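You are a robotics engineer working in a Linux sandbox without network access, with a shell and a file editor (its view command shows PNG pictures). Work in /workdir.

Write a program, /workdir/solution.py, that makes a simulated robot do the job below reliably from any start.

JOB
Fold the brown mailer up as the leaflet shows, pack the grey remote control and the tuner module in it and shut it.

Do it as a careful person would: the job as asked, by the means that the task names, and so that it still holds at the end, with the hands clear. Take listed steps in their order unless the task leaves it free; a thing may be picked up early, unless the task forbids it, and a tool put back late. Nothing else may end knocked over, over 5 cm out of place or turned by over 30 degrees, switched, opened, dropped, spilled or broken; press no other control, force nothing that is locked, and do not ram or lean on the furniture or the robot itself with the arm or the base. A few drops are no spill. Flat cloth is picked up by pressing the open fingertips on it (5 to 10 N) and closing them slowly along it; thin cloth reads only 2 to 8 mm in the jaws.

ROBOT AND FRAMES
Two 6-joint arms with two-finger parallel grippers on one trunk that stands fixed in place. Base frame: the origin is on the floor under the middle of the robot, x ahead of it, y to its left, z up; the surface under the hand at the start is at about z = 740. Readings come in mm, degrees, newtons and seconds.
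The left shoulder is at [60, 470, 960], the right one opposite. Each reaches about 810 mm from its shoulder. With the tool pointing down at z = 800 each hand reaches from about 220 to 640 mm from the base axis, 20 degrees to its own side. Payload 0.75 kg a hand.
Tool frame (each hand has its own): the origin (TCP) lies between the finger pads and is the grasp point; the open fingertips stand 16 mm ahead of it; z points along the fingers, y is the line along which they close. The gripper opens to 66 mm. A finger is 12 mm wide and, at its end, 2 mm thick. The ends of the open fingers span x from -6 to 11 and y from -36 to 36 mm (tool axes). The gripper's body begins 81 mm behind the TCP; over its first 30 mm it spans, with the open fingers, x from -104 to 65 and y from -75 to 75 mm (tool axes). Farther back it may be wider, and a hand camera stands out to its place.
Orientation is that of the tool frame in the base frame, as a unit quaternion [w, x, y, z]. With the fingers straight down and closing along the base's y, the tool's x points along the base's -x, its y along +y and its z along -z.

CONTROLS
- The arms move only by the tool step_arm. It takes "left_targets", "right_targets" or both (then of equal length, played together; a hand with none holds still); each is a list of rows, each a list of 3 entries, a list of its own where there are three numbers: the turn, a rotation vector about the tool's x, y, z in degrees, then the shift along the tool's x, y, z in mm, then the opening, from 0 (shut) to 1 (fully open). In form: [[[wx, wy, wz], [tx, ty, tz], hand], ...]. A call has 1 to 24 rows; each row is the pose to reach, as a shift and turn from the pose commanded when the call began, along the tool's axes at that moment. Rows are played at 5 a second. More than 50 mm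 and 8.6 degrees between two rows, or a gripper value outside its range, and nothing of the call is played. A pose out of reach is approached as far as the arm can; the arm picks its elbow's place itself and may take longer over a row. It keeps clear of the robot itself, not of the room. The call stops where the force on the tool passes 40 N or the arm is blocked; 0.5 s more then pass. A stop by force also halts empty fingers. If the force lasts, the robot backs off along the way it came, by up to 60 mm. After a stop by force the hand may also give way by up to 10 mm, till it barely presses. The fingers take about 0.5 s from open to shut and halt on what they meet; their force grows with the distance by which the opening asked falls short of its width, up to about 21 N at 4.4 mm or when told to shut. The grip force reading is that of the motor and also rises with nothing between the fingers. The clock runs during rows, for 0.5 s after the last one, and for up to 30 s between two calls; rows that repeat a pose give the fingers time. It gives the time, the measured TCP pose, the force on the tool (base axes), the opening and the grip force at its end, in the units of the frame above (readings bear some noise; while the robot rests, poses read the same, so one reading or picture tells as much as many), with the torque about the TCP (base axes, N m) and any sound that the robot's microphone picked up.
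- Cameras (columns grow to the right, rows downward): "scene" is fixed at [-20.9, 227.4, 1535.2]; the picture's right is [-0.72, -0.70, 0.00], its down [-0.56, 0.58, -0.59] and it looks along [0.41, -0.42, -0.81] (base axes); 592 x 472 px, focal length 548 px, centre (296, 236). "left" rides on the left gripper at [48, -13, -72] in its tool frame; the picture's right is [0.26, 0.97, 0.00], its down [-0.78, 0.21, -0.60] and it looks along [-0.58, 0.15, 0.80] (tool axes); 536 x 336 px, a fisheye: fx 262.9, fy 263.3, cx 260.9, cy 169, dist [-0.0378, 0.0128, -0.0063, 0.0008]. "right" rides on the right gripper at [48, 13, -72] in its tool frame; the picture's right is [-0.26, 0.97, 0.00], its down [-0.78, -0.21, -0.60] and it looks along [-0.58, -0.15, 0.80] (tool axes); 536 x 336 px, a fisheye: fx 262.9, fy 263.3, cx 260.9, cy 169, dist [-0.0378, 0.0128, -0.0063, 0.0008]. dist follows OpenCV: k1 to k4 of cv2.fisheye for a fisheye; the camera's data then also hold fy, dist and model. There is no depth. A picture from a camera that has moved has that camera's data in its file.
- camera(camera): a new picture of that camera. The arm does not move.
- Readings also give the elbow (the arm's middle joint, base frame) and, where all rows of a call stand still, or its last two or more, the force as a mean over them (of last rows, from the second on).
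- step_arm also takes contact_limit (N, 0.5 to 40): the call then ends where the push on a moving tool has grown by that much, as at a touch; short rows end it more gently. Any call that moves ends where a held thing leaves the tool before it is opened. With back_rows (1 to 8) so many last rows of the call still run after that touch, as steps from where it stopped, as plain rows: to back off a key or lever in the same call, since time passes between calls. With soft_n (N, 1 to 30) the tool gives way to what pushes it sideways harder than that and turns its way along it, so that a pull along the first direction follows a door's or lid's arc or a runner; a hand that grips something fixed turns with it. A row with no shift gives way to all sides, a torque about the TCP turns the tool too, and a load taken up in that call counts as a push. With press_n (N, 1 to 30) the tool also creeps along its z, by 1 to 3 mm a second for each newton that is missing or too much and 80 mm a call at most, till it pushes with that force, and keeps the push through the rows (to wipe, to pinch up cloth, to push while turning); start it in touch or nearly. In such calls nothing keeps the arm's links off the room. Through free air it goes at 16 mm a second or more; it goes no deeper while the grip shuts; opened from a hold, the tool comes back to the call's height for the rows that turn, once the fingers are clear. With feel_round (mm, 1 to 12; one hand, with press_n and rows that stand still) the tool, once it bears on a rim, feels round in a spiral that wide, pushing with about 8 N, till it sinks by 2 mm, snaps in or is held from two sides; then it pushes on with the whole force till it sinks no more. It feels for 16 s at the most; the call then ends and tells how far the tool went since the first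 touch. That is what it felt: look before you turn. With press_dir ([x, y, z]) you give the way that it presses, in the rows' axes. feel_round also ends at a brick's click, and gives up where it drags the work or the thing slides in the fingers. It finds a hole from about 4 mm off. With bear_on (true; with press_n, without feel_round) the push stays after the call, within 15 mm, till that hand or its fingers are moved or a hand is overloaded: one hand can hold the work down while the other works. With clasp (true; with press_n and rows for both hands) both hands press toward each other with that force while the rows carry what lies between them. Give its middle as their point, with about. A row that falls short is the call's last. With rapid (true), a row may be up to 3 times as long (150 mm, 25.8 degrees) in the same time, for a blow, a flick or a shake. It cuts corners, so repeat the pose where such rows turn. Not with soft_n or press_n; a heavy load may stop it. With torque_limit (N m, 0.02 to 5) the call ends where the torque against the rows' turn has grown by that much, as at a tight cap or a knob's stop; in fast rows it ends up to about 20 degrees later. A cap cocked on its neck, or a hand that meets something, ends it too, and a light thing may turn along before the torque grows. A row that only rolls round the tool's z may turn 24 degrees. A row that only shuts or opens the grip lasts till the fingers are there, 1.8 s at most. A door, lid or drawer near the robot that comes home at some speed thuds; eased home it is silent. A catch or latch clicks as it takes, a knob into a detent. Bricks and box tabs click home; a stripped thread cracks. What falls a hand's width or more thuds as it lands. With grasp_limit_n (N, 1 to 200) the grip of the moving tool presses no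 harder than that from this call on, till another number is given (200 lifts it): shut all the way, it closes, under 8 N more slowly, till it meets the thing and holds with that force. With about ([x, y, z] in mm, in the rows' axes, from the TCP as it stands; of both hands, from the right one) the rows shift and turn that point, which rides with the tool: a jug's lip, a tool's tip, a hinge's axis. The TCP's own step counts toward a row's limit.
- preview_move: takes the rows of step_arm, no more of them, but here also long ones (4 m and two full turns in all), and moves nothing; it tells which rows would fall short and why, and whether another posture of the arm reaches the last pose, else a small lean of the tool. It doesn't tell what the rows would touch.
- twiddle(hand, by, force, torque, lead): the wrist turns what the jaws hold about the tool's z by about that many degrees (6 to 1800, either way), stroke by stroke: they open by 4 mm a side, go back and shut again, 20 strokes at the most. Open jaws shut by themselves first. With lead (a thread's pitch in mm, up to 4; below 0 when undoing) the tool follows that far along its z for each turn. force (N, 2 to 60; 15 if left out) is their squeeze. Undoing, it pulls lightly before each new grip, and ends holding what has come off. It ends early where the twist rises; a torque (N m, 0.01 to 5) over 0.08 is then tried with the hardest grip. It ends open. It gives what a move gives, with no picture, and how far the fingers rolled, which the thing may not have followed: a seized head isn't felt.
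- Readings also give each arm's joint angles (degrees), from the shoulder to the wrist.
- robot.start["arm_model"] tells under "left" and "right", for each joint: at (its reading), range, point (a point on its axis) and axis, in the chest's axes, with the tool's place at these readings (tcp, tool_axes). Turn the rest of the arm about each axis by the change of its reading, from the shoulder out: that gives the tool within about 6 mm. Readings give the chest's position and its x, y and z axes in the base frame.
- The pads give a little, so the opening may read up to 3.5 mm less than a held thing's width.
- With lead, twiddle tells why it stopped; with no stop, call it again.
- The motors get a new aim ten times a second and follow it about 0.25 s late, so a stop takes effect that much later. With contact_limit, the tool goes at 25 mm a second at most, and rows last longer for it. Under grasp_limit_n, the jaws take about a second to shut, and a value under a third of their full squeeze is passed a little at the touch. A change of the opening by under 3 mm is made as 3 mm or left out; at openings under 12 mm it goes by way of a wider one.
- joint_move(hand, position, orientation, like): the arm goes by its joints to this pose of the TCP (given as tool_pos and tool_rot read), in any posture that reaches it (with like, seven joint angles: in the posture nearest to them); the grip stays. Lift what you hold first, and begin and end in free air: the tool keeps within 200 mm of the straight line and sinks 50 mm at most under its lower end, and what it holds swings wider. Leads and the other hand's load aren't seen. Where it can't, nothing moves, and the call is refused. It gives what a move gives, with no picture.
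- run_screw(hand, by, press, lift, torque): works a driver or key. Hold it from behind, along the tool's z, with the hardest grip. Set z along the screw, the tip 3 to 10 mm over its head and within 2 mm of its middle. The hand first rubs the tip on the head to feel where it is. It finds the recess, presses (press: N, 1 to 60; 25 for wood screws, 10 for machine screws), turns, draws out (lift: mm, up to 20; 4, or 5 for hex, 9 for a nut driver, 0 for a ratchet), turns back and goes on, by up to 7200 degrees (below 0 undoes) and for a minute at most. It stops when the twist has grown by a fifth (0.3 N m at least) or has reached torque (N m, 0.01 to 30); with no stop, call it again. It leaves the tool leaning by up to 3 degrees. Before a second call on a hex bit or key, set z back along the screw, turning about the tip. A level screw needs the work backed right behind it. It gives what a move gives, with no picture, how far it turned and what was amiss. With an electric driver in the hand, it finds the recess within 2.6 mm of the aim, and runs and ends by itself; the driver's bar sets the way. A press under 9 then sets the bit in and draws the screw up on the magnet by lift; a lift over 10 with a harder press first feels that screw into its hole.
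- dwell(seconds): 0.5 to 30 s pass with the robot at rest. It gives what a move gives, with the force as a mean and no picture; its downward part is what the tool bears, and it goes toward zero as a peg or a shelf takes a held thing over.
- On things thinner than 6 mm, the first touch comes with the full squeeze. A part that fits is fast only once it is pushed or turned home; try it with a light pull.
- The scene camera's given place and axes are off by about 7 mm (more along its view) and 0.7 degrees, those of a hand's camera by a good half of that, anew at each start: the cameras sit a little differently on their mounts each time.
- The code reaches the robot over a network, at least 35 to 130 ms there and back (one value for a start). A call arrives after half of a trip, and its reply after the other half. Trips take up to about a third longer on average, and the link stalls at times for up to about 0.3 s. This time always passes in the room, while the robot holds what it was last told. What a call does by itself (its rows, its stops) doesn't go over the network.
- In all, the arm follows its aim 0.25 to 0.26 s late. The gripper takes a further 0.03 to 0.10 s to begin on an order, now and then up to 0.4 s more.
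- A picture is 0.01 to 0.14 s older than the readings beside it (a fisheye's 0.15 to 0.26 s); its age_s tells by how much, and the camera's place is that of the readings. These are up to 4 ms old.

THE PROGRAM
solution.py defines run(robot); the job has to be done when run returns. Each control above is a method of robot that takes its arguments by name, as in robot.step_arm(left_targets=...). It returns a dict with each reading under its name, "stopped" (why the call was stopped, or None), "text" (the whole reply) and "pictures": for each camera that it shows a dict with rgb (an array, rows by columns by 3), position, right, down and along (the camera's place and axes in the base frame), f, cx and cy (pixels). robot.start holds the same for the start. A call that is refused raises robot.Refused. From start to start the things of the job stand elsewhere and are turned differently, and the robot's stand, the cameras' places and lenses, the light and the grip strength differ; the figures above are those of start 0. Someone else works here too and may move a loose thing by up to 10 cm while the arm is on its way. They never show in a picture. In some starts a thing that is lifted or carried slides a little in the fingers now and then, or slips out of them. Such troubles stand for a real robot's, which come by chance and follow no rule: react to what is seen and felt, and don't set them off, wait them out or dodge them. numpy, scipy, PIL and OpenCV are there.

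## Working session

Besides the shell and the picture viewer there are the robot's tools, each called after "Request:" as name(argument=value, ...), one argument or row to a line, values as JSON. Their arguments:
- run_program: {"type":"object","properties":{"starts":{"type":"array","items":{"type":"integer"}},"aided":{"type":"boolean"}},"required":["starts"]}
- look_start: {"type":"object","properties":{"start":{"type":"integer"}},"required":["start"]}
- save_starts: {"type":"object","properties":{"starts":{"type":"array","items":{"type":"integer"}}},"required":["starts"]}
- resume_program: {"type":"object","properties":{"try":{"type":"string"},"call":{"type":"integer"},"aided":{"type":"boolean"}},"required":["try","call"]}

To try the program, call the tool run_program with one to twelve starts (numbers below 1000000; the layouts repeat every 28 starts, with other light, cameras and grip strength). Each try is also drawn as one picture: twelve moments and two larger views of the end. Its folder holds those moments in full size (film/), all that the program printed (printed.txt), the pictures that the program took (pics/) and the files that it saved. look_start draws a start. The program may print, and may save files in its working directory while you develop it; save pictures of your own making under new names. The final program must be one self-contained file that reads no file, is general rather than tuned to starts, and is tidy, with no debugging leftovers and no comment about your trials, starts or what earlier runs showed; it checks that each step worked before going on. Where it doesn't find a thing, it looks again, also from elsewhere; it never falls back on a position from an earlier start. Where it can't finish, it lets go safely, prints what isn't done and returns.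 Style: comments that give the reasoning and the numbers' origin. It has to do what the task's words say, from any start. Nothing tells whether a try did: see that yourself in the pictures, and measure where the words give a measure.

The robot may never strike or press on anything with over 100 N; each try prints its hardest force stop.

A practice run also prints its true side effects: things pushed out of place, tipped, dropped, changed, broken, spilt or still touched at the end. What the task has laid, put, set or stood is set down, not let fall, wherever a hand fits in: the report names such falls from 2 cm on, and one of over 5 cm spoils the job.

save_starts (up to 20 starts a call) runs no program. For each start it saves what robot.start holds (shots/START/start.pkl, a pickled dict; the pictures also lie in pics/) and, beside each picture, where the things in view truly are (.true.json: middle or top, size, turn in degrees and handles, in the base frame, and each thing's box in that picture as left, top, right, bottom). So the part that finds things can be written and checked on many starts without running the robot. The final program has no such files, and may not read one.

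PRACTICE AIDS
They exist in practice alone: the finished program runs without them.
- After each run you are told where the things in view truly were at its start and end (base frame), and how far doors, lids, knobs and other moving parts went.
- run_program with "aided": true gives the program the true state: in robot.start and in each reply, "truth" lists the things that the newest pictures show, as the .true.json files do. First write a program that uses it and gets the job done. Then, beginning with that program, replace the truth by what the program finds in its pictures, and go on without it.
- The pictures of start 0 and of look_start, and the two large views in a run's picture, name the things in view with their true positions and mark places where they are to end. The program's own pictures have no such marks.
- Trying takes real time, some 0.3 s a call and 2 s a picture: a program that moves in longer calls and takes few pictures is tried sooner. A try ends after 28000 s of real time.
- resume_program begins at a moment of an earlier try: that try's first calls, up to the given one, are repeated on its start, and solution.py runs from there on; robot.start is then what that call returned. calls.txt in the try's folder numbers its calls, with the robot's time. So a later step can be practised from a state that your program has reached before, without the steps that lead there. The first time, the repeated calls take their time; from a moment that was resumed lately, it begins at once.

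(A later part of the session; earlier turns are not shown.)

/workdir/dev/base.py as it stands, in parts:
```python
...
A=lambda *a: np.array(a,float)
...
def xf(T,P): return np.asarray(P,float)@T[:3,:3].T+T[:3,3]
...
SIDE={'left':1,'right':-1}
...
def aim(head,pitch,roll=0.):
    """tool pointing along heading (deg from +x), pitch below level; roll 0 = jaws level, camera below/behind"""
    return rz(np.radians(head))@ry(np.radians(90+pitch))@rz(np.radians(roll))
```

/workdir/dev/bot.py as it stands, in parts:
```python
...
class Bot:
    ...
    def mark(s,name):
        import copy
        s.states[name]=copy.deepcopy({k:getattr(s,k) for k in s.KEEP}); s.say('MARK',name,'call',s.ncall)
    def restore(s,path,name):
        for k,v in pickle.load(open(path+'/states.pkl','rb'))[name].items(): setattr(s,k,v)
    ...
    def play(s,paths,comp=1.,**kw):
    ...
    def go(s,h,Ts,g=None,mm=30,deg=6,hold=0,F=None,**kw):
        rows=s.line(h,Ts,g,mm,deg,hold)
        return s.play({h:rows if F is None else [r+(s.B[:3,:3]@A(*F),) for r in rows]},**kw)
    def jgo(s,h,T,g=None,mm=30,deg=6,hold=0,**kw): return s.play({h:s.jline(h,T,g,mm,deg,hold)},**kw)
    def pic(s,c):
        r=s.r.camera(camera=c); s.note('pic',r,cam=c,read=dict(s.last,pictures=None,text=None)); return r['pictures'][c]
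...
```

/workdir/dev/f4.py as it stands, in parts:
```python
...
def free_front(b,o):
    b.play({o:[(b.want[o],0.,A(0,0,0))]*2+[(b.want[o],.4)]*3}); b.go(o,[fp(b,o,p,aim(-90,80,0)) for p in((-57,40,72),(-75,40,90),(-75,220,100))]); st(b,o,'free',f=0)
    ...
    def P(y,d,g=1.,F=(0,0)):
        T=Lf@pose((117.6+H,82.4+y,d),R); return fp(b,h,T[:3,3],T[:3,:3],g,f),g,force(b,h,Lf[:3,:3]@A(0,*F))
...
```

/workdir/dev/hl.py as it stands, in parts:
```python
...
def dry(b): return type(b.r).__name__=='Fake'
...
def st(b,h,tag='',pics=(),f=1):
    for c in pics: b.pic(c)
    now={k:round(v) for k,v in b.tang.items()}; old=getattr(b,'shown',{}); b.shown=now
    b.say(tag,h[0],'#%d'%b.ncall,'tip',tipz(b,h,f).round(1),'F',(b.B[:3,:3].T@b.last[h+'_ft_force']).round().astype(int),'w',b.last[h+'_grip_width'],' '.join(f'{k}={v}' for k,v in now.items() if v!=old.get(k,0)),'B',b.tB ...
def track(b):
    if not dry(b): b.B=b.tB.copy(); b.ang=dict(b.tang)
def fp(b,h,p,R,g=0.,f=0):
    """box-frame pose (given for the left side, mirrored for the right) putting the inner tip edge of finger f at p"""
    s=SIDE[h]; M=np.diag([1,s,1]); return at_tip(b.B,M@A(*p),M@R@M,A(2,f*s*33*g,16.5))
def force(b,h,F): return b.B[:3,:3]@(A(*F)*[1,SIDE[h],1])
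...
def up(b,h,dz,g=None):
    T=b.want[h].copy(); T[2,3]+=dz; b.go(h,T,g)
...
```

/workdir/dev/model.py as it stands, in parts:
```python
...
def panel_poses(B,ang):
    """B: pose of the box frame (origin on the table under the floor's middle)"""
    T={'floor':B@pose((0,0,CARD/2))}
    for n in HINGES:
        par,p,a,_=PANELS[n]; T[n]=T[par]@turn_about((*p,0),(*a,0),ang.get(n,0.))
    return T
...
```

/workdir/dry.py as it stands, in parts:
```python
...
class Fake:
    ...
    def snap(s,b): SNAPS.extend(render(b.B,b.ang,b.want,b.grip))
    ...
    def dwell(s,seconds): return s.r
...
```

```bash
cd /workdir && cat dev/f1.py dev/f2.py dev/f3.py dev/f4.py dev/m.py
```

```text
def flap(b,h,edge,d,L,R,f):
    d=A(*d,0); e=A(*edge,lowest(R,f)); n=np.cross(d,(0,0,1))
    return lambda a,z,g=1.,lean=0,tilt=0: fp(b,h,e+d*(a+L)+A(0,0,z),rot(d,lean)@rot(n,tilt)@R,g,f)
def scoop(b,h,edge,d,L,R,f,F,stages):
    P=flap(b,h,edge,d,L,R,f); d=A(*d,0); o=OTHER[h]
    ff=lambda a: force(b,h,(d*cs(a)[0]-A(0,0,cs(a)[1]))*F*.75)
    b.jgo(h,P(-L-7,80),1.); b.go(h,P(-L-7,5),mm=15); b.go(h,[P(-L-7,-1.5),P(-L-2,-1.5)],mm=2)
    brace=lambda k:(b.want[o],b.grip[o],A(0,0,-12)-ff(0)*k*max(0,1-4/F))
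    b.play({h:[(P(-L,-1.5),0.,ff(0)*k) for k in(.3,.6,1)],o:[brace(k) for k in(.3,.6,1)]},grasp_limit_n=F); st(b,h,'shut',f=f)
    for aa in stages:
        b.play({h:[(P(-L*cs(a)[0],L*cs(a)[1]),0.,ff(a)) for a in aa]}); st(b,h,f" {aa[-1]} {b.last[h+'_grasp_force']}",f=f)
    top=aa[-1]; c,s=cs(top); b.play({h:[(P(-L*c-a,L*s+z),1.,ff(top)*k) for a,z,k in((0,1,.5),(5,3,0))],o:[brace(.5),brace(0)]},grasp_limit_n=200)
    b.go(h,P(-L-7,L*s+3),mm=15); st(b,h,' off',[h],f=f)
    return P
def front_wall(b,h):
    scoop(b,h,(-117.5,40),(1,0),61,aim(0,84,90),-1,9,[range(1,15),range(15,29)]); track(b)
    P=flap(b,h,(-117.5,30),(1,0),61,aim(0,84,90),-1)
    b.go(h,P(-68,-.5),mm=10,hold=1); b.go(h,P(-57,-.5),mm=4); st(b,h,' under',f=-1)
    def Q(a):
        c,s=cs(a); q=np.interp(a,[0,50],[58,50]); k=np.clip((a-30)/70,0,1); m=np.interp(a,[0,30,90,160],[1,1.6,2.5,4])
        return P(-q*c-1.4*s,max(q*s-1.4*c,0),np.interp(a,[60,120],[1,.5]),-20*k,-6*k),np.interp(a,[60,120],[1,.5]),force(b,h,A(m*(s if a>90 else 1),0,m*min(c,0)))
    for aa in(range(3,31,3),range(35,91,5),range(95,146,5)):
        b.ang['front']=aa[0]; b.play({h:[Q(a) for a in aa]}); st(b,h,f' {aa[-1]}',f=-1)
    b.ang['front']=85; b.play({h:[Q(a)[:2] for a in range(135,69,-10)]}); up(b,h,70); st(b,h,'front',[h])
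def front_ear(b,h,roll=90):
    b.ang['front']=76; track(b); th=b.ang['front']; W=turn_about((-56.4,0,1.4),(0,1,0),th); u,v=41,38
    def E(a,du=0):
        T=W@turn_about((0,90,1.4),(1,0,0),a)@pose((-56.4-u-du,90+v,1.4),aim(0,0,roll)); return fp(b,h,T[:3,3],T[:3,:3])
    e=b.ang.get('fear'+LR[h],0)
    b.jgo(h,E(e,60),.5); b.go(h,E(e),mm=15,hold=1); b.go(h,E(e),0.,hold=2); st(b,h,'pinch',f=0); b.ang['fear'+LR[h]]=85
    b.go(h,[E(a) for a in np.linspace(e,90,16)[1:]],deg=8); st(b,h,' ear',f=0)
    b.go(h,[E(a) for a in range(97,156,7)],deg=8,hold=1); st(b,h,' ear',[h],f=0)
    b.go(h,[E(a) for a in range(146,80,-7)],deg=8); b.go(h,E(83),.3,hold=1); b.go(h,E(83,50)); st(b,h,'fear',[h],f=0)
def back_ear(b,h):
    track(b); P=scoop(b,h,(82,143),(0,-1),53,aim(-90,80,-90),1,4,[range(1,22),range(23,55,2)])
    fold(b,h,P,53,42,160,tilt=15); b.ang['bear'+LR[h]]=85
    b.go(h,[P(10,45,.8),P(-10,70,.8),P(-10,110,.8)]); st(b,h,'bear',[h])
def back_wall(b,h):
    u,v=34,44; r=np.hypot(u,v); e0=np.degrees(np.arctan2(v,u)); o=OTHER[h]
    def G(a,lean):
        c,s=cs(a+e0); R=aim(0,90-lean,180); return fp(b,h,A(56.4+r*c,90,1.4+r*s)+8*R[:,2],R)
    track(b); T=G(0,0); T[2,3]+=60; b.jgo(h,T,.4)
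    b.go(h,G(0,-8),.4,mm=15,hold=1); b.go(h,G(0,-8),0.,hold=2); st(b,h,'pinch',f=0)
    def row(a):
        c,s=cs(a+e0); m=np.interp(a,[0,8,40,55,90],[0,2,2.5,3.5,3.5])
        return G(a,np.interp(a,[0,45,90],[-8,28,28])),0.,force(b,h,(-m*s,0,m*c))
    for aa in (range(2,23,2),range(24,47,2),range(49,68,3),range(70,92,3)):
        b.ang['back']=aa[3]; b.play({h:[row(a) for a in aa]}); st(b,h,f'swing {aa[-1]}',f=0)
    b.ang['back']=90
def prop(b,h):
    track(b); R=aim(-90,45,180); P=lambda y,z,x=0:fp(b,h,(59+x,y,z),R,1.,1 if R[0,1]>0 else -1)
    b.jgo(h,P(170,100,14),1.); b.go(h,[P(100,25,14),P(68,12,14)],mm=15); b.go(h,P(68,9,0),mm=4,hold=1); st(b,h,'prop',f=0)
    b.play({h:[(P(68,5),1.,A(0,0,-12*k)) for k in (.2,.4,.7,1)]}); st(b,h,'prop',[h,OTHER[h]],f=0); snap(b)
HR=aim(-90,60,180)
def walls(b):
    hold_down(b,'left',(35,55,4),HR,F=12); track(b); h='right'
    front_wall(b,h); b.mark('front'); front_ear(b,h); back_ear(b,h); b.jgo(h,PARK[h]); b.mark('rears')
def walls2(b):
    b.ang.update(b.tang); h='right'
    let_go(b,'left'); track(b); hold_down(b,'left',(-5,42,4),aim(-90,60,180),F=12); back_wall(b,h); b.mark('swing')
    let_go(b,'left'); b.go('left',fp(b,'left',(-5,170,110),HR)); st(b,h,'alone',['left'],f=0); prop(b,'left')
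    b.play({h:[(b.want[h],.3)]*3}); st(b,h,'open',f=0); b.go(h,b.want[h]@pose((0,0,-60))); st(b,h,'away',[h,'scene'],f=0); b.mark('back')
def dr(a): return A(*cs(a))
O2=A(93.3,1.4)
def side_scoop(b,h,N=9,top=44):
    track(b); scoop(b,h,(-3,221),(0,-1),60,aim(-90,82,-90),1,N,[range(1,22),range(22,top+1,1)]); b.ang["inner"+LR[h]]=32; track(b)
def side_roll(b,h,X=-22,r=38,tilt=-12):
    track(b); n=LR[h]
    def put(P,p,o,F=(0,0),f=-1): return fp(b,h,(X,*P),aim(-90,p,-90)@rot((0,1,0),tilt),o/66,f),o/66,force(b,h,(0,*F))
    b.jgo(h,put((232,45),50,0)[0],0.); b.go(h,put((226,10),50,0)[0],mm=12,hold=1); b.go(h,[put(P,50,0)[0] for P in((214,10),(209,21),(201,31),(186,31),(171,34))],mm=4); st(b,h,'under',f=-1)
    def rise(a): return put(O2+np.interp(a,[8,40,88],[84,80,75])*dr(a+15),np.interp(a,[40,88],[50,76]),0,1.*dr(a+110))
    for aa in (range(10,31,2),range(33,61,3),range(63,85,3)):
        b.ang['outer'+n]=aa[0]; b.ang['inner'+n]=50; b.play({h:[rise(a) for a in aa]}); st(b,h,f' {aa[-1]}',f=-1)
    track(b); b.mark('risen'); side_close(b,h)
def side_close(b,h,X=-22,tilt=-12):
    n=LR[h]
    def put(P,p,o,F=(0,0),f=-1): return fp(b,h,(X,*P),aim(-90,p,-90)@rot((0,1,0),tilt),o/66,f),o/66,force(b,h,(0,*F))
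    def two(Y,z,p,yb=94.5,F=(0,0)): return put((Y,z),p,np.clip((yb-Y)/cs(p)[1],0,66),F)
    b.play({h:[two(85,74,p,y) for p,y in((76,87),(76,92),(76,100),(76,108),(76,110))]}); st(b,h,' open',f=-1)
    K=A([85,74,110,68],[79,66,107,60],[75,56,104,52],[68,40,98,40],[65,29,96,33],[73,28.5,95,32],[80,30.5,95,32],[87,33,95,32])
    def both(y,z,y2,z2): return put((y,z),90-np.degrees(np.arctan2(z-z2,y2-y)),np.hypot(z-z2,y2-y))
    for a,c in zip(K,K[1:]):
        b.play({h:[both(*k) for k in np.linspace(a,c,5)[1:]]}); st(b,h,f' {c[:2]} {b.last[h+"_grasp_force"]}',f=-1)
    b.play({h:[put((90.5,32),p,0) for p in(83,83,86,90,90)]}); st(b,h,f'shut {b.last[h+"_grasp_force"]}'); b.mark('pinched')
    for zz in ((31,30,28,26),(24,22,20,18)):
        b.play({h:[put((90.5,z),90,0,(0,-min(12,(32-z)*3))) for z in zz]},grasp_limit_n=14); st(b,h,f'slide {b.last[h+"_grasp_force"]}')
    b.play({h:[(b.tool(h)@pose((0,0,-3)),.4)]*3},grasp_limit_n=200); st(b,h,'open'); up(b,h,60); st(b,h,'up',[h]); b.mark('clicked')
def ridge(b,h,X=-22):
    def put(P,F=(0,0)): return fp(b,h,(X,*P),aim(-90,90,-90)@rot((0,1,0),-12),0,1),0.,force(b,h,(0,*F))
    track(b); b.go(h,put((89,80))[0],0.,hold=3); b.go(h,put((89,69))[0],0.,mm=4,hold=1); st(b,h,'over')
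    b.play({h:[put((89,65),(0,-F)) for F in (3,6,9,12,15,18,20,20)]}); st(b,h,'pressed')
    up(b,h,30); st(b,h,'up',[h])
def straddle(b,o,X=18,g=.45,p=50):
    track(b); b.jgo(o,low(b,o,p+6,X-30,100,89),g); b.go(o,[low(b,o,p+3,X-12,40,89),low(b,o,p,X,9,89)],mm=12,hold=1); st(b,o,'above',[o],f=0)
    b.go(o,low(b,o,p,X,2,89),mm=3,hold=1); b.play({o:[(low(b,o,p,X,Y=89),g,A(0,0,-14*k)) for k in(.2,.4,.7,1)]}); st(b,o,'jig',f=0)
    b.play({o:[(b.want[o],0.,A(0,0,-12))]*3},grasp_limit_n=200); st(b,o,'shut',f=0)
def ear(b,h,end):
    track(b); P=scoop(b,h,(82*end,143),(0,-1),53,aim(-90,80,-90),1,4,[range(1,22),range(23,55,2)])
    fold(b,h,P,53,42,160,tilt=15*(end>0)); b.ang[('bear' if end>0 else 'fear')+LR[h]]=85
    b.go(h,[P(10,45,.8),P(-10,70,.8),P(-10,110,.8)]); st(b,h,'ear')
def lift(b,h,end,top=54):
    u,v=(36,36) if end>0 else (30,38); wall='back' if end>0 else 'front'
    def G(a):
        R=aim(0,96 if end>0 else 64,0); T=turn_about((56.4*end,0,1.4),(0,-end,0),a)@pose(A((56.4+u)*end,91,1.4+v)+10*R[:,2],R); return fp(b,h,T[:3,3],T[:3,:3])
    track(b); T=G(0); T[2,3]+=60; b.jgo(h,T,.4)
    b.go(h,G(0),.4,mm=15,hold=1); b.go(h,G(0),0.,hold=2,grasp_limit_n=200); st(b,h,'pinch',f=0)
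    for aa in (range(3,top//2+1,3),range(top//2+3,top+1,3)):
        b.ang[wall]=aa[-1]-5; b.play({h:[(G(a),0.) for a in aa]}); st(b,h,f'lift {aa[-1]}',f=0)
    b.ang[wall]=15; b.play({h:[(G(a),0.) for a in range(top,top-21,-5)]}); st(b,h,'back',f=0); b.go(h,b.want[h],.3,hold=2); up(b,h,70); st(b,h,'lifted',f=0)
def front_up(b,h):
    track(b); P=flap(b,h,(-117.5,44),(1,0),61,aim(0,84,-90),1)
    b.jgo(h,P(-68,80),1.); b.go(h,P(-68,4),mm=15,hold=1); b.go(h,P(-55,4),mm=4); st(b,h,' under',f=1)
    def Q(a,q=None,g=1.):
        c,s=cs(a); q=q or np.interp(a,[0,50],[56,46]); k=np.clip((a-30)/60,0,1); m=np.interp(a,[0,30,90],[1,1.6,2.5])
        return P(-q*c-1.4*s,max(q*s-1.4*c,0),g,-15*k,-6*k),g,force(b,h,A(m*g,0,0))
    for aa in(range(6,31,3),range(35,61,5),range(65,91,5)):
        b.ang['front']=aa[0]; b.play({h:[Q(a) for a in aa]}); st(b,h,f' {aa[-1]}',f=1)
    b.ang['front']=90; b.play({h:[Q(90,q,g) for q,g in((43,.8),(40,.6),(38,.4),(36,.2),(36,.04))]+[(Q(90,36,.04)[0],0.)]*2}); st(b,h,'front',[h],f=1)
def low(b,h,p,X=30,z=2.8,Y=91):
    R=aim(0,p,180); C=A(*[(x-2,0,0) for x in(-3.5,7.5)]); return fp(b,h,(X,Y,z-(C@R.T)[:,2].min()),R)
def jig(b,o,X=26,g=.4):
    track(b); b.jgo(o,low(b,o,52,X-40,100),g); b.go(o,[low(b,o,48,X-16,35),low(b,o,44,X-3,9)],mm=12,hold=1); st(b,o,'above',[o],f=0)
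    b.go(o,low(b,o,44,X,2),mm=3,hold=1); b.play({o:[(low(b,o,44,X),g,A(0,0,-14*k)) for k in(.2,.4,.7,1)]}); st(b,o,'jig',[o],f=0)
def push_lid(b,h,top=96,r=200):
    track(b); R=aim(-68,28,-90); f=1 if R[2,1]<0 else -1; a0=b.ang['back']
    def G(a,d=16):
        W=turn_about((56.4,0,1.4),(0,-1,0),a); k=np.clip((a-a0)/(90-a0),0,1)
        return fp(b,h,xf(W,(56.4+r+d*.33,78.5-d*.82,-d*.47)),aim(-68-4*k,28,-90+80*k),1.,f)
    T=G(a0-3,-25); T[2,3]+=60; b.jgo(h,T,1.); T=G(a0-3,16); Tb=T.copy(); Tb[:3,3]+=force(b,h,(0,35,0)); b.go(h,[Tb,T],mm=12); st(b,h,'under',[h],f=f)
    for aa in (np.arange(a0,45,3),np.arange(46,75,3),np.linspace(76,top,9)):
        b.ang['back']=aa[len(aa)//2]; b.play({h:[(G(a,np.interp(a,[a0,a0+20],[16,32])),1.) for a in aa]}); st(b,h,f'lid {aa[-1]:.0f}',f=f)
    b.ang['back']=87; return G
def prep(b):
    hold_down(b,'right',(0,42,4),HR,F=12); h='left'; ear(b,h,1); ear(b,h,-1); side_scoop(b,h); up(b,h,80); b.jgo(h,PARK[h]); let_go(b,'right'); b.jgo('right',PARK['right']); track(b)
    hold_down(b,'left',(0,42,4),HR,F=12); h='right'
    ear(b,h,1); ear(b,h,-1); b.mark('ears'); side_scoop(b,h); up(b,h,80); b.mark('prep')
def walls1(b):
    h,o='right','left'; lift(b,h,1); lift(b,h,-1); b.mark('lifted')
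    let_go(b,o); track(b); hold_down(b,o,(22,40,4),aim(-90,66,180),F=12); front_up(b,h); b.mark('front')
def walls2(b):
    h,o='right','left'; let_go(b,o); st(b,h,'alone',f=0); jig(b,o)
    b.go(h,b.want[h],.3,hold=2); up(b,h,70); st(b,h,'away',[h],f=0); b.mark('jig'); snap(b)
def walls3(b):
    h,o='right','left'; G=push_lid(b,h); st(b,o,'lid',[o,h],f=0); b.mark('lid')
    b.play({o:[(b.want[o],0.,A(0,0,-10))]*3},grasp_limit_n=200); st(b,o,'shut',f=0)
    b.go(h,[G(86,32),G(86,-25)],mm=10); st(b,h,'away',[h,o,'scene']); b.mark('both'); snap(b)
ITEM={'right':('grey remote control',42),'left':('tuner module',40)}
def pack(b,h,X,Y,lean,extra=0,slide=None):
    name,w=ITEM[h]; t=[t for t in b.items if t['name']==name][0]; s=SIDE[h]
    opts=[aim(t['yaw']+90+k,90) for k in(0,180)]; P=lambda R,z:pose(A(*t['centre'][:2],740+z+16.5),R)
    R=max(opts,key=lambda R:margin(b.to_read(h,P(R,4),None)))
    b.jgo(h,P(R,100),1.); b.go(h,P(R,25),mm=15); b.go(h,P(R,6),mm=5,hold=1); b.go(h,P(R,6),0.,hold=2,grasp_limit_n=200); st(b,h,'grip',f=0); b.go(h,P(R,130),mm=15)
    track(b); k=max((90,-90),key=lambda k:margin(b.to_read(h,at_tip(b.B,(X,Y,10),rot((0,1,0),-lean)@aim(k,90)),None)))
    Q=lambda z,x=0,l=lean:at_tip(b.B,(X+x,Y,z),rot((0,1,0),-l)@aim(k,90),A(0,0,16.5)); z=2.8+5+w/2*np.sin(np.radians(lean))+extra; t=-np.tan(np.radians(lean))*.5
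    V=Q(130,130*t); V[1,3]+=250*s; b.jgo(h,V); b.go(h,[Q(130,130*t),Q(z+8,8*t)],mm=15,hold=1); st(b,h,'over',f=0); b.go(h,Q(z),mm=3,hold=1); st(b,h,'down',f=0)
    g=(w+8)/66; b.go(h,Q(z),g,hold=2); st(b,h,'open',f=0); b.go(h,Q(z+25,25*t),mm=8); st(b,h,'off',[h],f=0)
    if slide is not None:
        b.go(h,Q(z+25,25*t),0.,hold=2); b.go(h,Q(19,6),mm=4,hold=1); b.play({h:[(Q(19,6),0.,A(0,0,-2))]*2}); st(b,h,'on',f=0); d=slide-X
        b.play({h:[(Q(19,6+d*u,lean*(1-u*.8)),0.,A(-1.5,0,-2)) for u in np.linspace(0,1,12)]}); st(b,h,'slid',f=0); b.go(h,Q(60,6+d,lean*.2),1*0.,mm=10); st(b,h,'off',[h],f=0)
    b.go(h,Q(130,130*t),mm=15); st(b,h,'out',[h],f=0); b.go(h,V); b.jgo(h,PARK[h])
def hold_front(b,o):
    track(b); R=aim(-90,80,0); P=lambda z,y=40,x=-57:fp(b,o,(x,y,z),R)
    b.jgo(o,P(100,220,-75),.45); b.go(o,[P(90,40,-75),P(72),P(38)],mm=15,hold=1); b.go(o,P(38),0.,hold=2,grasp_limit_n=200); b.play({o:[(P(38),0.,A(0,0,-F)) for F in(3,6,8)]}); st(b,o,'hold',f=0)
def free_front(b,o):
    b.play({o:[(b.want[o],0.,A(0,0,0))]*2+[(b.want[o],.4)]*3}); b.go(o,[fp(b,o,p,aim(-90,80,0)) for p in((-57,40,72),(-75,40,90),(-75,220,100))]); st(b,o,'free',f=0)
def lidframe(b,lid=None):
    a=dict(b.ang); a['lid']=a['lid'] if lid is None else lid
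    return panel_poses(np.eye(4),a)['lid']
def crease_tuck(b,h,top=112):
    track(b); Lf=lidframe(b)
    def G(a,y=53):
        T=Lf@turn_about((227.2,0,0),(0,-1,0),a)@pose((227.2+35,y,0),frame((0,-1,0),(0,0,1))); return fp(b,h,T[:3,3],T[:3,:3])
    b.jgo(h,G(0,170),.6); b.go(h,G(0),mm=15,hold=1); b.go(h,G(0),0.,hold=2,grasp_limit_n=200); st(b,h,'pinch',f=0)
    for aa in (range(5,41,5),range(45,81,5),range(84,top+1,4)):
        b.ang['tuck']=aa[-1]; b.play({h:[(G(a),0.) for a in aa]}); st(b,h,f'tuck {aa[-1]}',f=0)
    b.ang['tuck']=57; b.play({h:[(G(a),0.) for a in range(top-7,55,-7)]}); b.go(h,b.want[h],.4,hold=2); b.go(h,G(57,150),mm=15); st(b,h,'off',[h],f=0)
def crease_wing(b,h,r=40,H=62):
    track(b); Lf=lidframe(b); R=frame((0,-1,0),(0,0,-1))@rot((0,1,0),15); f=-1
    def P(y,d,g=1.,F=(0,0)):
        T=Lf@pose((117.6+H,82.4+y,d),R); return fp(b,h,T[:3,3],T[:3,:3],g,f),g,force(b,h,Lf[:3,:3]@A(0,*F))
    b.jgo(h,P(95,-22)[0],1.); b.go(h,P(r,-22)[0],mm=15); st(b,h,'behind',[h],f=f); snap(b)
    def Q(a): c,s=cs(a); return P(r*c+2*s,r*s-2*c,1.,(-s,c))
    for aa in (range(-20,41,6),range(46,95,6),range(100,143,6)):
        b.ang['wing'+LR[h]]=aa[-1]; b.play({h:[Q(a) for a in aa]}); st(b,h,f'wing {aa[-1]}',f=f)
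    b.play({h:[P(-32,1.4+33*g,g) for g in (.8,.6,.4,.2,.1,0,0,0)]},grasp_limit_n=10); st(b,h,'flat',[h],f=f)
    b.play({h:[P(-32,1.4+33*g,g) for g in (.3,.6,1)]+[P(y,d) for y,d in((-20,42),(0,45),(20,42),(40,40),(70,40))]},grasp_limit_n=200); b.ang['wing'+LR[h]]=87; st(b,h,'off',[h],f=f)
def main(b):
    b.restore('/workdir/runs/066_start10','packed'); b.ang.update(b.tang); h,o='right','left'
    if not dry(b): b.pic('scene')
    hold_front(b,o); crease_tuck(b,h); b.mark('tuck'); crease_wing(b,h); b.mark('wingR'); free_front(b,o); h,o=o,h
    b.jgo(o,PARK[o]); hold_front(b,o); crease_wing(b,h); b.pic('scene'); b.mark('wings')
```

```bash
cd /workdir && cat mk.sh rs.sh dry.py clear.py dv.py; cat dev/fit0.py; ls runs | tail -5
```

```text
#!/bin/bash
cd /workdir; cat dev/base.py dev/model.py dev/fit0.py dev/bot.py $(for f in "$@"; do echo dev/$f.py; done) > solution.py
#!/bin/bash
cd /workdir; d=$(ls -d runs/* | tail -1); echo $d; cut -c1-${1:-240} $d/say.txt
"""Kinematic stand-in for the robot: checks row limits and joint limits of a script before a real try."""
from dv import *
import runpy
CHECK=os.environ.get('CHECK','1')=='1'; SNAPS=[]
class Refused(Exception): pass
class Fake:
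    Refused=Refused
    def __init__(s,start):
        s.start=start; s.r=dict(start); s.T={h:read_pose(start,h) for h in SIDE}; s.q={h:joints(start,h) for h in SIDE}; s.n=0
    def step_arm(s,left_targets=None,right_targets=None,**k):
        s.n+=1
        for h,rows in(('left',left_targets),('right',right_targets)):
            if rows is None: continue
            assert len(rows)<=24; prev=np.eye(4)
            for i,(w,t,g) in enumerate(rows):
                D=pose(t,fromvec(w)); E=inv(prev)@D; prev=D
                assert np.linalg.norm(E[:3,3])<=50 and np.linalg.norm(rotvec(E[:3,:3]))<=8.6,(s.n,h,i,E[:3,3],rotvec(E[:3,:3]))
                q=ik(h,s.T[h]@D,s.q[h]); assert margin(q)>0,('limit',s.n,h,i,q); assert abs(q-s.q[h]).max()<60,('jump',s.n,h,q,s.q[h]); s.q[h]=q
            s.T[h]=T=s.T[h]@D; x=Rot.from_matrix(T[:3,:3]).as_quat()
            s.r=dict(s.r); s.r[h+'_tool_pos']=T[:3,3].tolist(); s.r[h+'_tool_rot']=x[[3,0,1,2]].tolist(); s.r[h+'_joint angles']=np.insert(s.q[h],2,0).tolist(); s.r[h+'_grip_width']=66*g
        return s.r
    def check(s,b,plan):
        if not CHECK: return
        n=len(next(iter(plan.values()))); worst={}
        for i in sorted(set(list(range(0,n,2))+[n-1])):
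            Ts=dict(b.want); gs=dict(b.grip)
            for h in plan: Ts[h]=plan[h][i][2]; gs[h]=plan[h][i][1]
            for k,v in clearances(b.B,b.ang,Ts,gs,list(plan)).items():
                if v<worst.get(k,(1e9,))[0]: worst[k]=(v,i)
        bad=[f'{a}/{c}:{v:.0f}@{i}' for (a,c),(v,i) in worst.items() if v<(15 if a=='l' or c=='deck' else 5) and not(a[1:]=='root' and 'ear' in c)]
        m=min(margin(e[3]) for p in plan.values() for e in p)
        import inspect; fr=[f'{f.function}:{f.lineno}' for f in inspect.stack() if f.function not in('check','play','go','jgo','run','<module>')][:2]
        if bad or m<12: print(b.ncall,fr,n,' '.join(bad),f'margin {m:.0f}' if m<12 else '')
    def snap(s,b): SNAPS.extend(render(b.B,b.ang,b.want,b.grip))
    def camera(s,camera): return dict(stopped=None,text='',pictures=s.start['pictures'],truth=s.start.get('truth'))
    def dwell(s,seconds): return s.r
if __name__=='__main__':
    st=pickle.load(open(f'shots/{sys.argv[1]}/start_t.pkl','rb')); os.makedirs('/tmp/dry',exist_ok=True); os.chdir('/tmp/dry')
    
    if len(sys.argv)>2: st=dict(pickle.load(open(rundir(int(sys.argv[2]))+"/states.pkl","rb"))[sys.argv[3]]["last"],pictures=st["pictures"],text="")
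    f=Fake(st)
    try: runpy.run_path('/workdir/solution.py')['run'](f); print('dry ok',f.n,'calls')
    except Exception as e:
        import traceback; print([f"{x.name}:{x.lineno}" for x in traceback.extract_tb(e.__traceback__)][2:],repr(e))
    finally:
        if SNAPS: mosaic(SNAPS,'/workdir/v/b.png',3,1)
"""Rough gripper shape and clearances, for dry runs and overlays."""
def _box(x,y,z,step=6.):
    ax=[np.linspace(a,b,max(2,int((b-a)/step)+1)) for a,b in(x,y,z)]; G=np.stack(np.meshgrid(*ax,indexing='ij'),-1); m=np.zeros(G.shape[:3],bool)
    m[[0,-1]]=True; m[:,[0,-1]]=True; m[:,:,[0,-1]]=True; return G[m]
def _finger(z0,z1):
    out=[]
    for z in np.arange(z0,z1,-3.):
        yi=np.interp(-z,[-16.5,50,74],[0,7,8]); yo=np.interp(-z,[-16.5,20,40,74],[2,20,25,26]); xa=np.interp(-z,[-16.5,42,56],[-3,-25,-19]); xb=np.interp(-z,[-16.5,42,56],[8,26,20])
        out.append(_box((xa,xb),(yi,yo),(z,z+.01),4.))
    return np.concatenate(out)
FTIP,FROOT=_finger(16.5,-25),_finger(-25,-82)
BODY=np.concatenate([_box((-19,19),(-75,75),(-98,-81)),_box((-37,12),(-18,18),(-134,-87)),_box((-68,-37),(-12,12),(-134,-118)),
    xf(pose((-87,0,-117),rot((0,1,0),25)),_box((-23,23),(-22,22),(-13,13))),_box((-30,38),(-30,30),(-225,-134),9)])
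def shape(h,g):
    cam=np.concatenate([_box((44,65),(-13*SIDE[h]-13,-13*SIDE[h]+13),(-92,-70)),_box((20,46),(-13*SIDE[h]-6,-13*SIDE[h]+6),(-90,-84))])
    fs=lambda F:np.concatenate([(F+[0,33*g,0])*[1,s,1] for s in(1,-1)])
    return {'tip':fs(FTIP),'root':fs(FROOT),'body':np.concatenate([BODY,cam])}
def poly_dist(P,poly):
    poly=np.array(poly,float); a=poly; e=np.roll(poly,-1,0)-a; d=P[:,None,:2]-a; t=np.clip((d*e).sum(-1)/(e*e).sum(-1),0,1)
    r=np.linalg.norm(d-t[...,None]*e,axis=-1).min(1)
    cr=((a[:,1]>P[:,None,1])!=((a+e)[:,1]>P[:,None,1]))&(d[...,0]<e[:,0]*d[...,1]/np.where(e[:,1]==0,1e-9,e[:,1]))
    return np.hypot(np.where(cr.sum(1)%2,0,r),P[:,2])-1.4
def clearances(B,ang,Ts,gs,hands):
    from scipy.spatial import cKDTree
    T=panel_poses(B,ang); out={}; W={h:{k:xf(Ts[h],v) for k,v in shape(h,gs[h]).items()} for h in SIDE}
    for h in hands:
        for k,P in W[h].items():
            if k=='tip': continue
            out[h[0]+k,'table']=(P[:,2]-np.where(abs(P[:,1])>235,18,0)).min()-740; out[h[0]+k,'deck']=np.hypot(np.maximum(P[:,0]-185,0),np.maximum(P[:,2]-833,0)).min()
            for n in PANELS:
                Q=xf(inv(T[n]),P); Q=Q[abs(Q[:,2])<15]
                if len(Q): out[h[0]+k,n]=poly_dist(Q,PANELS[n][3]).min()
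    al={h:np.concatenate(list(W[h].values())) for h in SIDE}
    out['l','r']=cKDTree(al['left']).query(al['right'][::2],distance_upper_bound=60)[0].min()
    return out
def draw_shape(im,pic,C,T,h,g,scale=1):
    for k,P in shape(h,g).items():
        for u in project(pic,C,xf(T,P[::3])): cv2.circle(im,tuple(((u+.5)*scale).astype(int)),0,{'tip':(0,0,255),'root':(0,255,0),'body':(255,255,0)}[k],1)
def render(B,ang,Ts,gs,views=((200,25),(270,10),(180,85)),size=420,k=1.0,at=(0,0,70)):
    ims=[]; T=panel_poses(B,ang)
    for az,el in views:
        R=aim(az+180,el,0); R=np.c_[-R[:,1],R[:,0],R[:,2]]; c=xf(B,at); im=np.full((size,size,3),255,np.uint8); it=[]
        pr=lambda P:((P-c)@R)
        for n in PANELS:
            P=np.array(PANELS[n][3],float); Q=pr(xf(T[n],np.c_[P,0*P[:,0]])); it.append((Q[:,2].mean(),Q))
        for d,Q in sorted(it,key=lambda a:-a[0]): u=(Q[:,:2]*k+size/2).astype(np.int32); cv2.fillPoly(im,[u],(150,200,230)); cv2.polylines(im,[u],True,(40,70,120),1,cv2.LINE_AA)
        for h in SIDE:
            for kk,P in shape(h,gs[h]).items():
                for u in (pr(xf(Ts[h],P[::2]))[:,:2]*k+size/2).astype(int): cv2.circle(im,tuple(u),0,(200,0,0) if h=='left' else (0,0,200),1)
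        ims.append(im)
    return ims
import glob,sys,os,json
exec(open('/workdir/dev/base.py').read()); exec(open('/workdir/dev/model.py').read())
from tools import mosaic
def rundir(n=None):
    ds=sorted(glob.glob('/workdir/runs/*')); return ds[-1] if n is None else [d for d in ds if os.path.basename(d).startswith('%03d_'%n)][0]
def load(n=None): return pickle.load(open(rundir(n)+'/log.pkl','rb'))
exec(open('/workdir/dev/fit0.py').read())
exec(open('/workdir/dev/bot.py').read())
def sheet(n=None,cam=None,idx=None,crop=None,scale=1,cols=3,over=False,out='/workdir/v/a.png',calls=None):
    ims=[]
    P=[e for e in load(n) if e['kind']=='pic' and (cam is None or e['cam'] in cam) and (calls is None or e['ncall'] in calls)]
    for e in (P if idx is None else [P[i] for i in idx]):
        h=e['cam']; pic=e['r']['pictures'][h]; im=np.clip(pic['rgb'][...,::-1].astype(float)**.8*3.2,0,255).astype(np.uint8)
        if h=='scene' and crop is None: im=im[68:404,28:564]
        if over and h!='scene': im=overlay(pic,e['tool'][h]@mount(h,e['x'][h]),e['B'],e['tang'],im=im.copy())
        if crop: im=im[crop[1]:crop[3],crop[0]:crop[2]]
        im=cv2.resize(im,None,fx=scale,fy=scale,interpolation=cv2.INTER_CUBIC if scale>1 else cv2.INTER_AREA); cv2.putText(im,f"{e['ncall']}{h[0]}",(3,14),0,.5,(0,255,255),1); ims.append(im)
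    mosaic(ims,out,cols,1)
exec(open('/workdir/clear.py').read())
from scipy.ndimage import map_coordinates
def flat_outline(step=4.):
    polys={n:np.array(PANELS[n][3],np.float32) for n in PANELS}; P=[];N=[]
    for n,poly in polys.items():
        sg=np.sign(cv2.contourArea(poly,True))
        for a,b in zip(poly,np.roll(poly,-1,0)):
            L=np.linalg.norm(b-a)
            if L<3: continue
            t=(b-a)/L; nn=sg*A(t[1],-t[0]); k=max(1,int(L/step))
            for i in range(k):
                p=a+(b-a)*(i+.5)/k
                if all(cv2.pointPolygonTest(o,tuple(map(float,p+nn*d)),True)<-1 for o in polys.values() for d in(2,5)): P.append(p);N.append(nn)
    return np.array(P,float),np.array(N)
OUT,OUTN=flat_outline()
def brownness(rgb):
    f=cv2.GaussianBlur(rgb.astype(np.float32),(0,0),.7)
    return (f[...,0]-f[...,1])+0.0*(f[...,1]-f[...,2])
def flat_matches(pic,C,B,rad,mask=None):
    rgb=pic['rgb'].astype(np.float32); H,W=rgb.shape[:2]
    P=xf(B,np.c_[OUT,np.full(len(OUT),CARD)]); Tn=np.c_[-OUTN[:,1],OUTN[:,0],0*OUTN[:,0]]@B[:3,:3].T; Nn=np.c_[OUTN,0*OUTN[:,0]]@B[:3,:3].T
    uv=project(pic,C,P); t=project(pic,C,P+Tn)-uv; o=project(pic,C,P+Nn)-uv
    n=np.c_[t[:,1],-t[:,0]]; n/=np.linalg.norm(n,axis=1,keepdims=True); n*=np.sign((n*o).sum(1))[:,None]
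    ok=(uv[:,0]>3)&(uv[:,0]<W-4)&(uv[:,1]>3)&(uv[:,1]<H-4)&(((P-C[:3,3])@C[:3,2])>10)
    s=np.arange(-rad-4,rad+4.01,.5); Q=uv[:,None]+n[:,None]*s[None,:,None]
    S=np.stack([map_coordinates(rgb[...,c],[Q[...,1],Q[...,0]],order=1,mode='nearest') for c in range(3)],-1)
    R=S[...,0]; card=(S[...,0]-S[...,1]>0.06*S[...,0])&(S[...,1]-S[...,2]>.08*S[...,0])&(R>70)
    g=R[:,6:-10]-R[:,10:-6]; sc=g*card[:,2:-14]*(~card[:,13:-3]|(R[:,12:-4]<.6*R[:,2:-14]))
    if mask is not None:
        m=map_coordinates(mask.astype(np.uint8),[Q[...,1],Q[...,0]],order=0,cval=1)>0; sc=sc*~m[:,8:-8]
    k=np.argmax(sc*np.exp(-(s[8:-8]/rad)**2),1); i=np.arange(len(k)); ok&=sc[i,k]>15
    k=np.clip(k,1,g.shape[1]-2); den=g[i,k-1]-2*g[i,k]+g[i,k+1]; sub=np.clip(np.where(den<0,.5*(g[i,k-1]-g[i,k+1])/np.minimum(den,-1e-6),0),-1,1)
    d=s[8:-8][k]+.5*sub
    return P[ok],(uv+n*d[:,None])[ok],n[ok]
def finger_mask(rgb):
    d=(cv2.GaussianBlur(rgb,(0,0),1).max(-1)<62).astype(np.uint8); d=cv2.morphologyEx(d,cv2.MORPH_OPEN,np.ones((7,7),np.uint8))
    return cv2.dilate(d,np.ones((9,9),np.uint8))>0
def fit_cam(pic,B,C0=None,rads=(40,30,20,12,8,5,3,3)):
    C0=cam_pose(pic) if C0 is None else C0; x=np.zeros(6); mask=finger_mask(pic['rgb'])
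    mk=lambda x:C0@pose(x[:3],fromvec(x[3:]))
    for rad in rads:
        P,uv,n=flat_matches(pic,mk(x),B,rad,mask)
        f=lambda x:np.r_[((project(pic,mk(x),P)-uv)*n).sum(1),x[:3]/20*rad/3,x[3:]/6*rad/3]
        r=least_squares(f,x,loss='cauchy',f_scale=rad/5); x=r.x
    e=r.fun[:-6]; sd=np.sqrt(np.diag(inv(r.jac.T@r.jac)))*.5
    return mk(x),len(e),np.median(abs(e)),sd
063_start10
064_start10
065_start10
066_start10
067_start10
```

```bash
cd /workdir && ls runs/067_start10 runs/067_start10/pics | head -60; cat runs/067_start10/say.txt | cut -c1-160 | tail -30
```

```text
runs/067_start10:
calls.txt
film
film.png
log.pkl
pics
printed.txt
say.txt
solution.py
states.pkl

runs/067_start10/pics:
365_scene.json
365_scene.png
380_right.json
380_right.png
383_right.json
383_right.png
388_right.json
388_right.png
390_right.json
390_right.png
401_left.json
401_left.png
406_left.json
406_left.png
408_left.json
408_left.png
409_scene.json
409_scene.png
hold l #309 tip [-56.2  41.4  37.3] F [-1  1 13] w 2.2 fearL=90 outerL=90 topL=94 innerL=86 fearR=90 outerR=90 topR=84 innerR=96 front=90 back=89 lid=-1 bearL=9
pinch r #312 tip [ 61.1  51.8 204.8] F [-6 -4  1] w 2.2 lid=-2 B [394.  -8.] -4
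tuck 40 r #313 tip [ 36.2  50.2 200.4] F [ 2  2 -2] w 2.5 lid=2 tuck=31 B [395.  -7.] -3
tuck 80 r #314 tip [ 23.3  50.5 181.4] F [-2 -1  5] w 2.2 tuck=74 B [396.  -7.] -3
tuck 112 r #315 tip [ 23.7  50.2 163.8] F [-8 -4  7] w 2.2 tuck=105 wingR=-7 B [396.  -7.] -3
off r #319 tip [ 31.8 148.6 190.2] F [ 6  3 -5] w 26.0 back=90 lid=1 tuck=53 wingR=-1 B [396.  -7.] -3
MARK tuck call 319
behind r #322 tip [ 73.9 119.4 122.6] F [-7 -3  4] w 66.1  B [396.  -7.] -3
wing 40 r #323 tip [ 32.5 116.5 119.4] F [10  0 -5] w 65.5 front=91 back=91 lid=5 wingR=21 B [396.  -7.] -3
wing 94 r #324 tip [ 19.   84.9 121.9] F [-5 -7  3] w 65.8 lid=3 wingR=86 B [395.  -6.] -3
wing 142 r #325 tip [ 29.9  52.2 123.6] F [-7 -6  3] w 66.1 front=90 lid=-2 wingR=139 B [396.  -6.] -3
flat r #327 tip [ 47.2  49.1 119.4] F [3 2 0] w 6.4 lid=1 wingR=172 B [396.  -6.] -3
off r #329 tip [ 15.8 151.7 122.6] F [ 5  2 -6] w 65.5 back=90 lid=-1 wingR=92 B [396.  -6.] -3
MARK wingR call 329
free l #331 tip [-74.  220.   97.6] F [ 5 -4 -4] w 26.0  B [396.  -6.] -3
hold r #336 tip [-56.   41.6  35.8] F [ 1  2 12] w 2.2 topL=93 wingR=90 B [398.  -6.] -3
behind l #339 tip [ 74.9 120.2 122.8] F [-7  2  2] w 66.1  B [398.  -6.] -3
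wing 40 l #340 tip [ 32.7 117.3 118. ] F [10  0 -7] w 65.5 front=91 back=91 lid=4 wingL=20 wingR=89 B [398.  -6.] -3
wing 94 l #341 tip [ 22.7  88.4 122.6] F [-4  7  2] w 65.5 wingL=77 wingR=88 B [400.  -8.] -4
wing 142 l #342 tip [ 34.3  54.5 125.2] F [-6  6  3] w 66.1 front=90 back=90 lid=-2 wingL=136 B [401. -10.] -5
flat l #344 tip [ 51.2  51.6 117.8] F [ 6 -2  0] w 6.2 lid=-1 wingL=172 B [401.  -9.] -5
off l #346 tip [ 16.2 151.9 122.6] F [ 8 -2 -6] w 66.1 wingL=92 B [401.  -9.] -5
MARK wings call 347
```

```bash
cd /workdir && cat > dev/f5.py <<'EOF'
def backstop(b,o,Y=30):
    track(b); R=aim(-124,48,180); P=lambda x,y=Y,z=14:fp(b,o,(x,y,z),R)
    b.jgo(o,P(90,190,110),0.); b.go(o,[P(78,120,50),P(72)],mm=15); b.go(o,P(62),mm=3,hold=1); st(b,o,'stop',[o],f=0)
def shut(b,h,Y=-20,r=32):
    track(b); t0=b.ang['tuck']; l0=b.ang['lid']
    def on(lid,tuck,r):
        T=panel_poses(np.eye(4),dict(b.ang,lid=lid,tuck=tuck)); return xf(T['tuck'],(227.2+r,Y,-1.4)),T['tuck'][:3,2]
    def row(lid,tuck,off=0.):
        p,n=on(lid,tuck,r); g=np.interp(lid,[40,66],[1,.72]); pitch=np.interp(lid,[0,66],[70,62])
        return fp(b,h,p-n*off,aim(0,pitch,-90),g,1),g,force(b,h,n*np.interp(tuck,[t0,105],[0,3]))
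    V=row(l0,t0,45)[0]; W=V.copy(); W[1,3]+=200*SIDE[h]; b.jgo(h,W,1.); b.go(h,[V,row(l0,t0,4)[0]],mm=15,hold=1); st(b,h,'over',[h]); snap(b)
    K=A([l0,t0],[4,80],[20,100],[35,106],[50,110],[62,111],[70,104])
    for a,c in zip(K,K[1:]):
        b.ang.update(lid=c[0],tuck=c[1]); b.play({h:[row(*k) for k in np.linspace(a,c,8)[1:]]}); st(b,h,f' {c}',[h]*int(c[0]>30))
    snap(b); b.mark('tucked')
    def top(lid,g,F): return fp(b,h,xf(panel_poses(np.eye(4),dict(b.ang,lid=lid))['lid'],(227.2-34,Y,-1.4)),aim(0,62,-90),g,-1),g,force(b,h,(0,0,-F))
    b.play({h:[top(70,g,2) for g in(.72,.8,.9,1,1)]}); st(b,h,'top',f=-1)
    b.ang.update(lid=90,tuck=90); b.play({h:[top(l,1,3) for l in range(72,91,2)]+[top(90,1,F) for F in(5,7,8,8)]}); st(b,h,'pressed',[h],f=-1); snap(b)
    up(b,h,60); st(b,h,'up',[h],f=-1)
EOF
cat > dev/m.py <<'EOF'
def main(b):
    b.restore('/workdir/runs/067_start10','wings'); b.ang.update(b.tang); h,o='right','left'
    free_front(b,h); backstop(b,o); b.mark('stop'); shut(b,h); b.pic('scene'); b.mark('shut')
    if not dry(b): b.r.dwell(seconds=20); st(b,h,'later',['scene'])
EOF
./mk.sh hl f1 f2 f3 f4 f5 m && python3 dry.py 10 67 wings
```

```text
['main:593', 'backstop:574', 'go:273', 'play:224', 'step:218'] RuntimeError('left cannot reach [481.  43. 770.] [34.35213271 70.84600018 35.90484949 39.15745418 76.54876775 76.78914161] from [33.22698257 67.95185713 40.77682322 39.20304767 75.79421916 74.62861848]')
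```

```bash
cd /workdir && sed -i 's/R=aim(-124,48,180); P=lambda x,y=Y,z=14/R=aim(-115,40,0); P=lambda x,y=Y,z=22/; s/\[P(78,120,50),P(72)\],mm=15); b.go(o,P(62)/[P(85,120,50),P(76)],mm=15); b.go(o,P(67)/' dev/f5.py && ./mk.sh hl f1 f2 f3 f4 f5 m && python3 dry.py 10 67 wings
```

```text
350 ['backstop:574', 'main:593'] 14 lbody/lid:5@13 lbody/tuck:5@13 margin 3
351 ['backstop:574', 'main:593'] 4 lroot/back:-1@2 lroot/lid:-1@2 lroot/wingL:5@2 lbody/lid:-1@2 lbody/tuck:-1@2 margin 3
['main:593', 'shut:582', 'go:273', 'play:224', 'step:218'] RuntimeError('right cannot reach [485. -35. 995.] None from [ 49.66816313  52.31120767  21.36503225 -17.06082922  95.8163534  144.06339843]')
```

View /workdir/v/b.png

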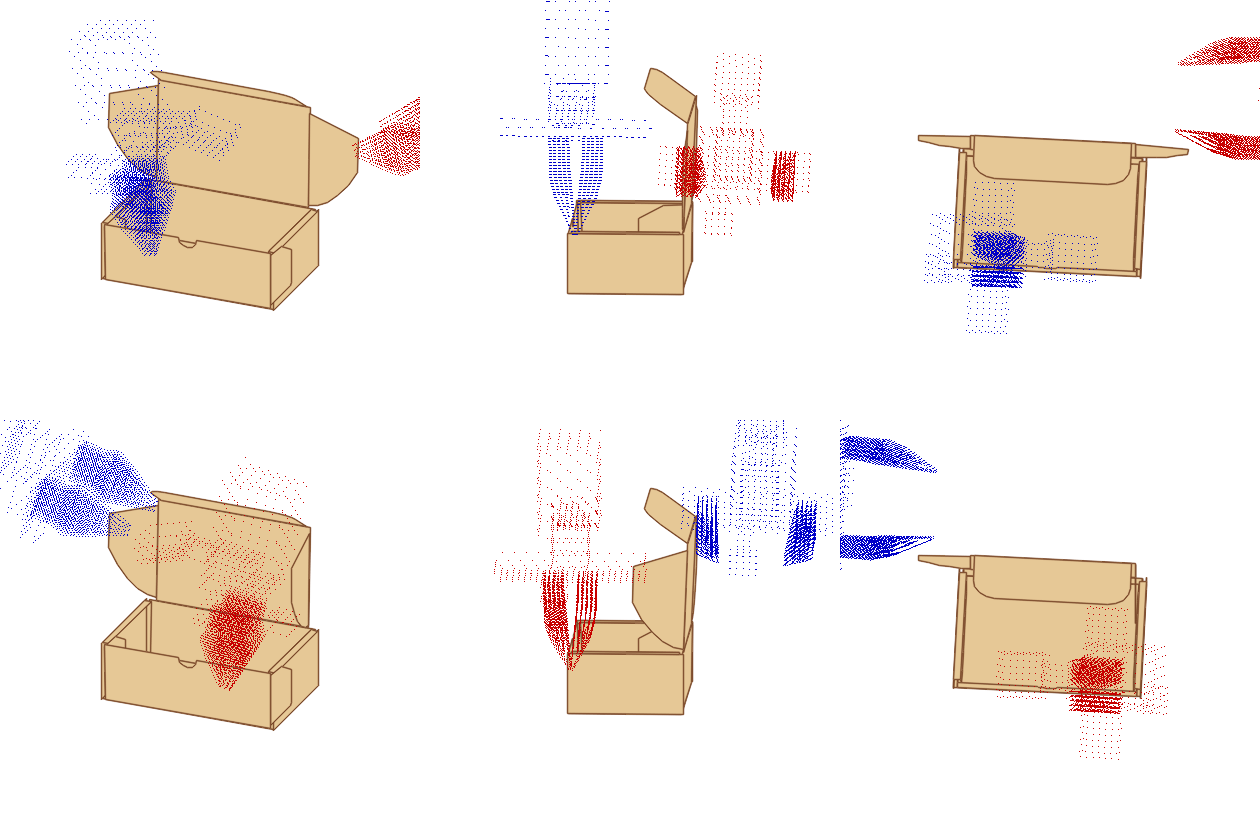

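```bash
cd /workdir && sed -i 's/aim(0,pitch,-90)/rot((1,0,0),-22)@aim(0,pitch,-90)/; s/aim(0,62,-90)/rot((1,0,0),-22)@aim(0,62,-90)/; s/def shut(b,h,Y=-20/def shut(b,h,Y=12/; s/\[70,62\]/[62,62]/; s/row(l0,t0,45)/row(l0,t0,25)/' dev/f5.py && sed -i "s/backstop(b,o); b.mark('stop');/b.jgo(o,PARK[o]);/" dev/m.py && ./mk.sh hl f1 f2 f3 f4 f5 m && python3 dry.py 10 67 wings
```

```text
354 ['shut:585', 'main:593'] 7  margin 8
['main:593', 'shut:585', 'play:224', 'step:218'] RuntimeError('right cannot reach [409. -32. 918.] [ 55.92775605  26.17509557  88.05765102 -24.59395482  37.49892419 174.26867792] from [ 55.61750852  26.13631384  87.28536365 -23.92227161  38.13240971 173.28360353]')
```

View /workdir/v/b.png

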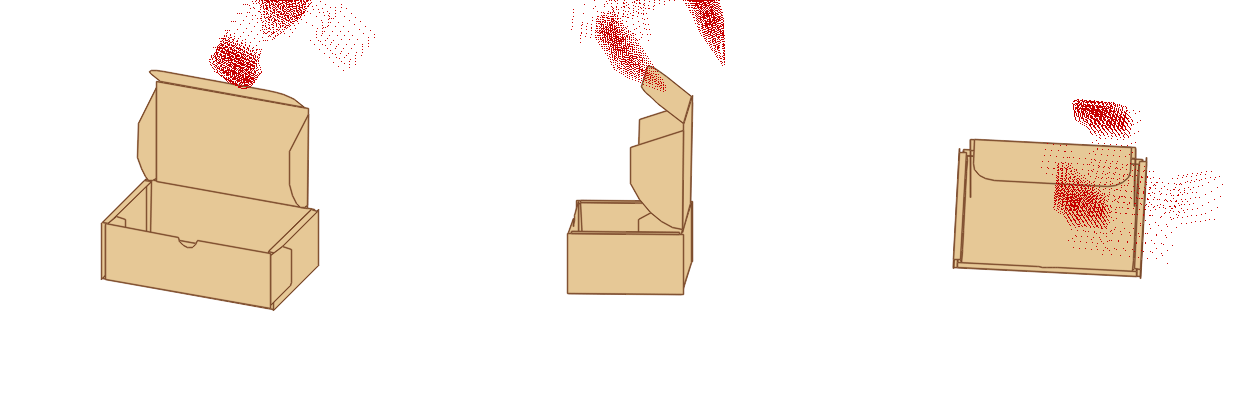

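```bash
cd /workdir && sed -i 's/aim(0,pitch,-90),g,1)/aim(0,pitch,90),g,-1)/; s/aim(0,62,-90),g,-1)/aim(0,62,90),g,1)/; s/,f=-1)/,f=1)/g; s/\[62,62\]/[68,62]/' dev/f5.py && sed -i "s/st(b,h,f' {c}',\[h\]\*int(c\[0\]>30))/st(b,h,f' {c}',[h]*int(c[0]>30),f=-1)/" dev/f5.py && ./mk.sh hl f1 f2 f3 f4 f5 m && python3 dry.py 10 67 wings
```

```text
dry ok 14 calls
```

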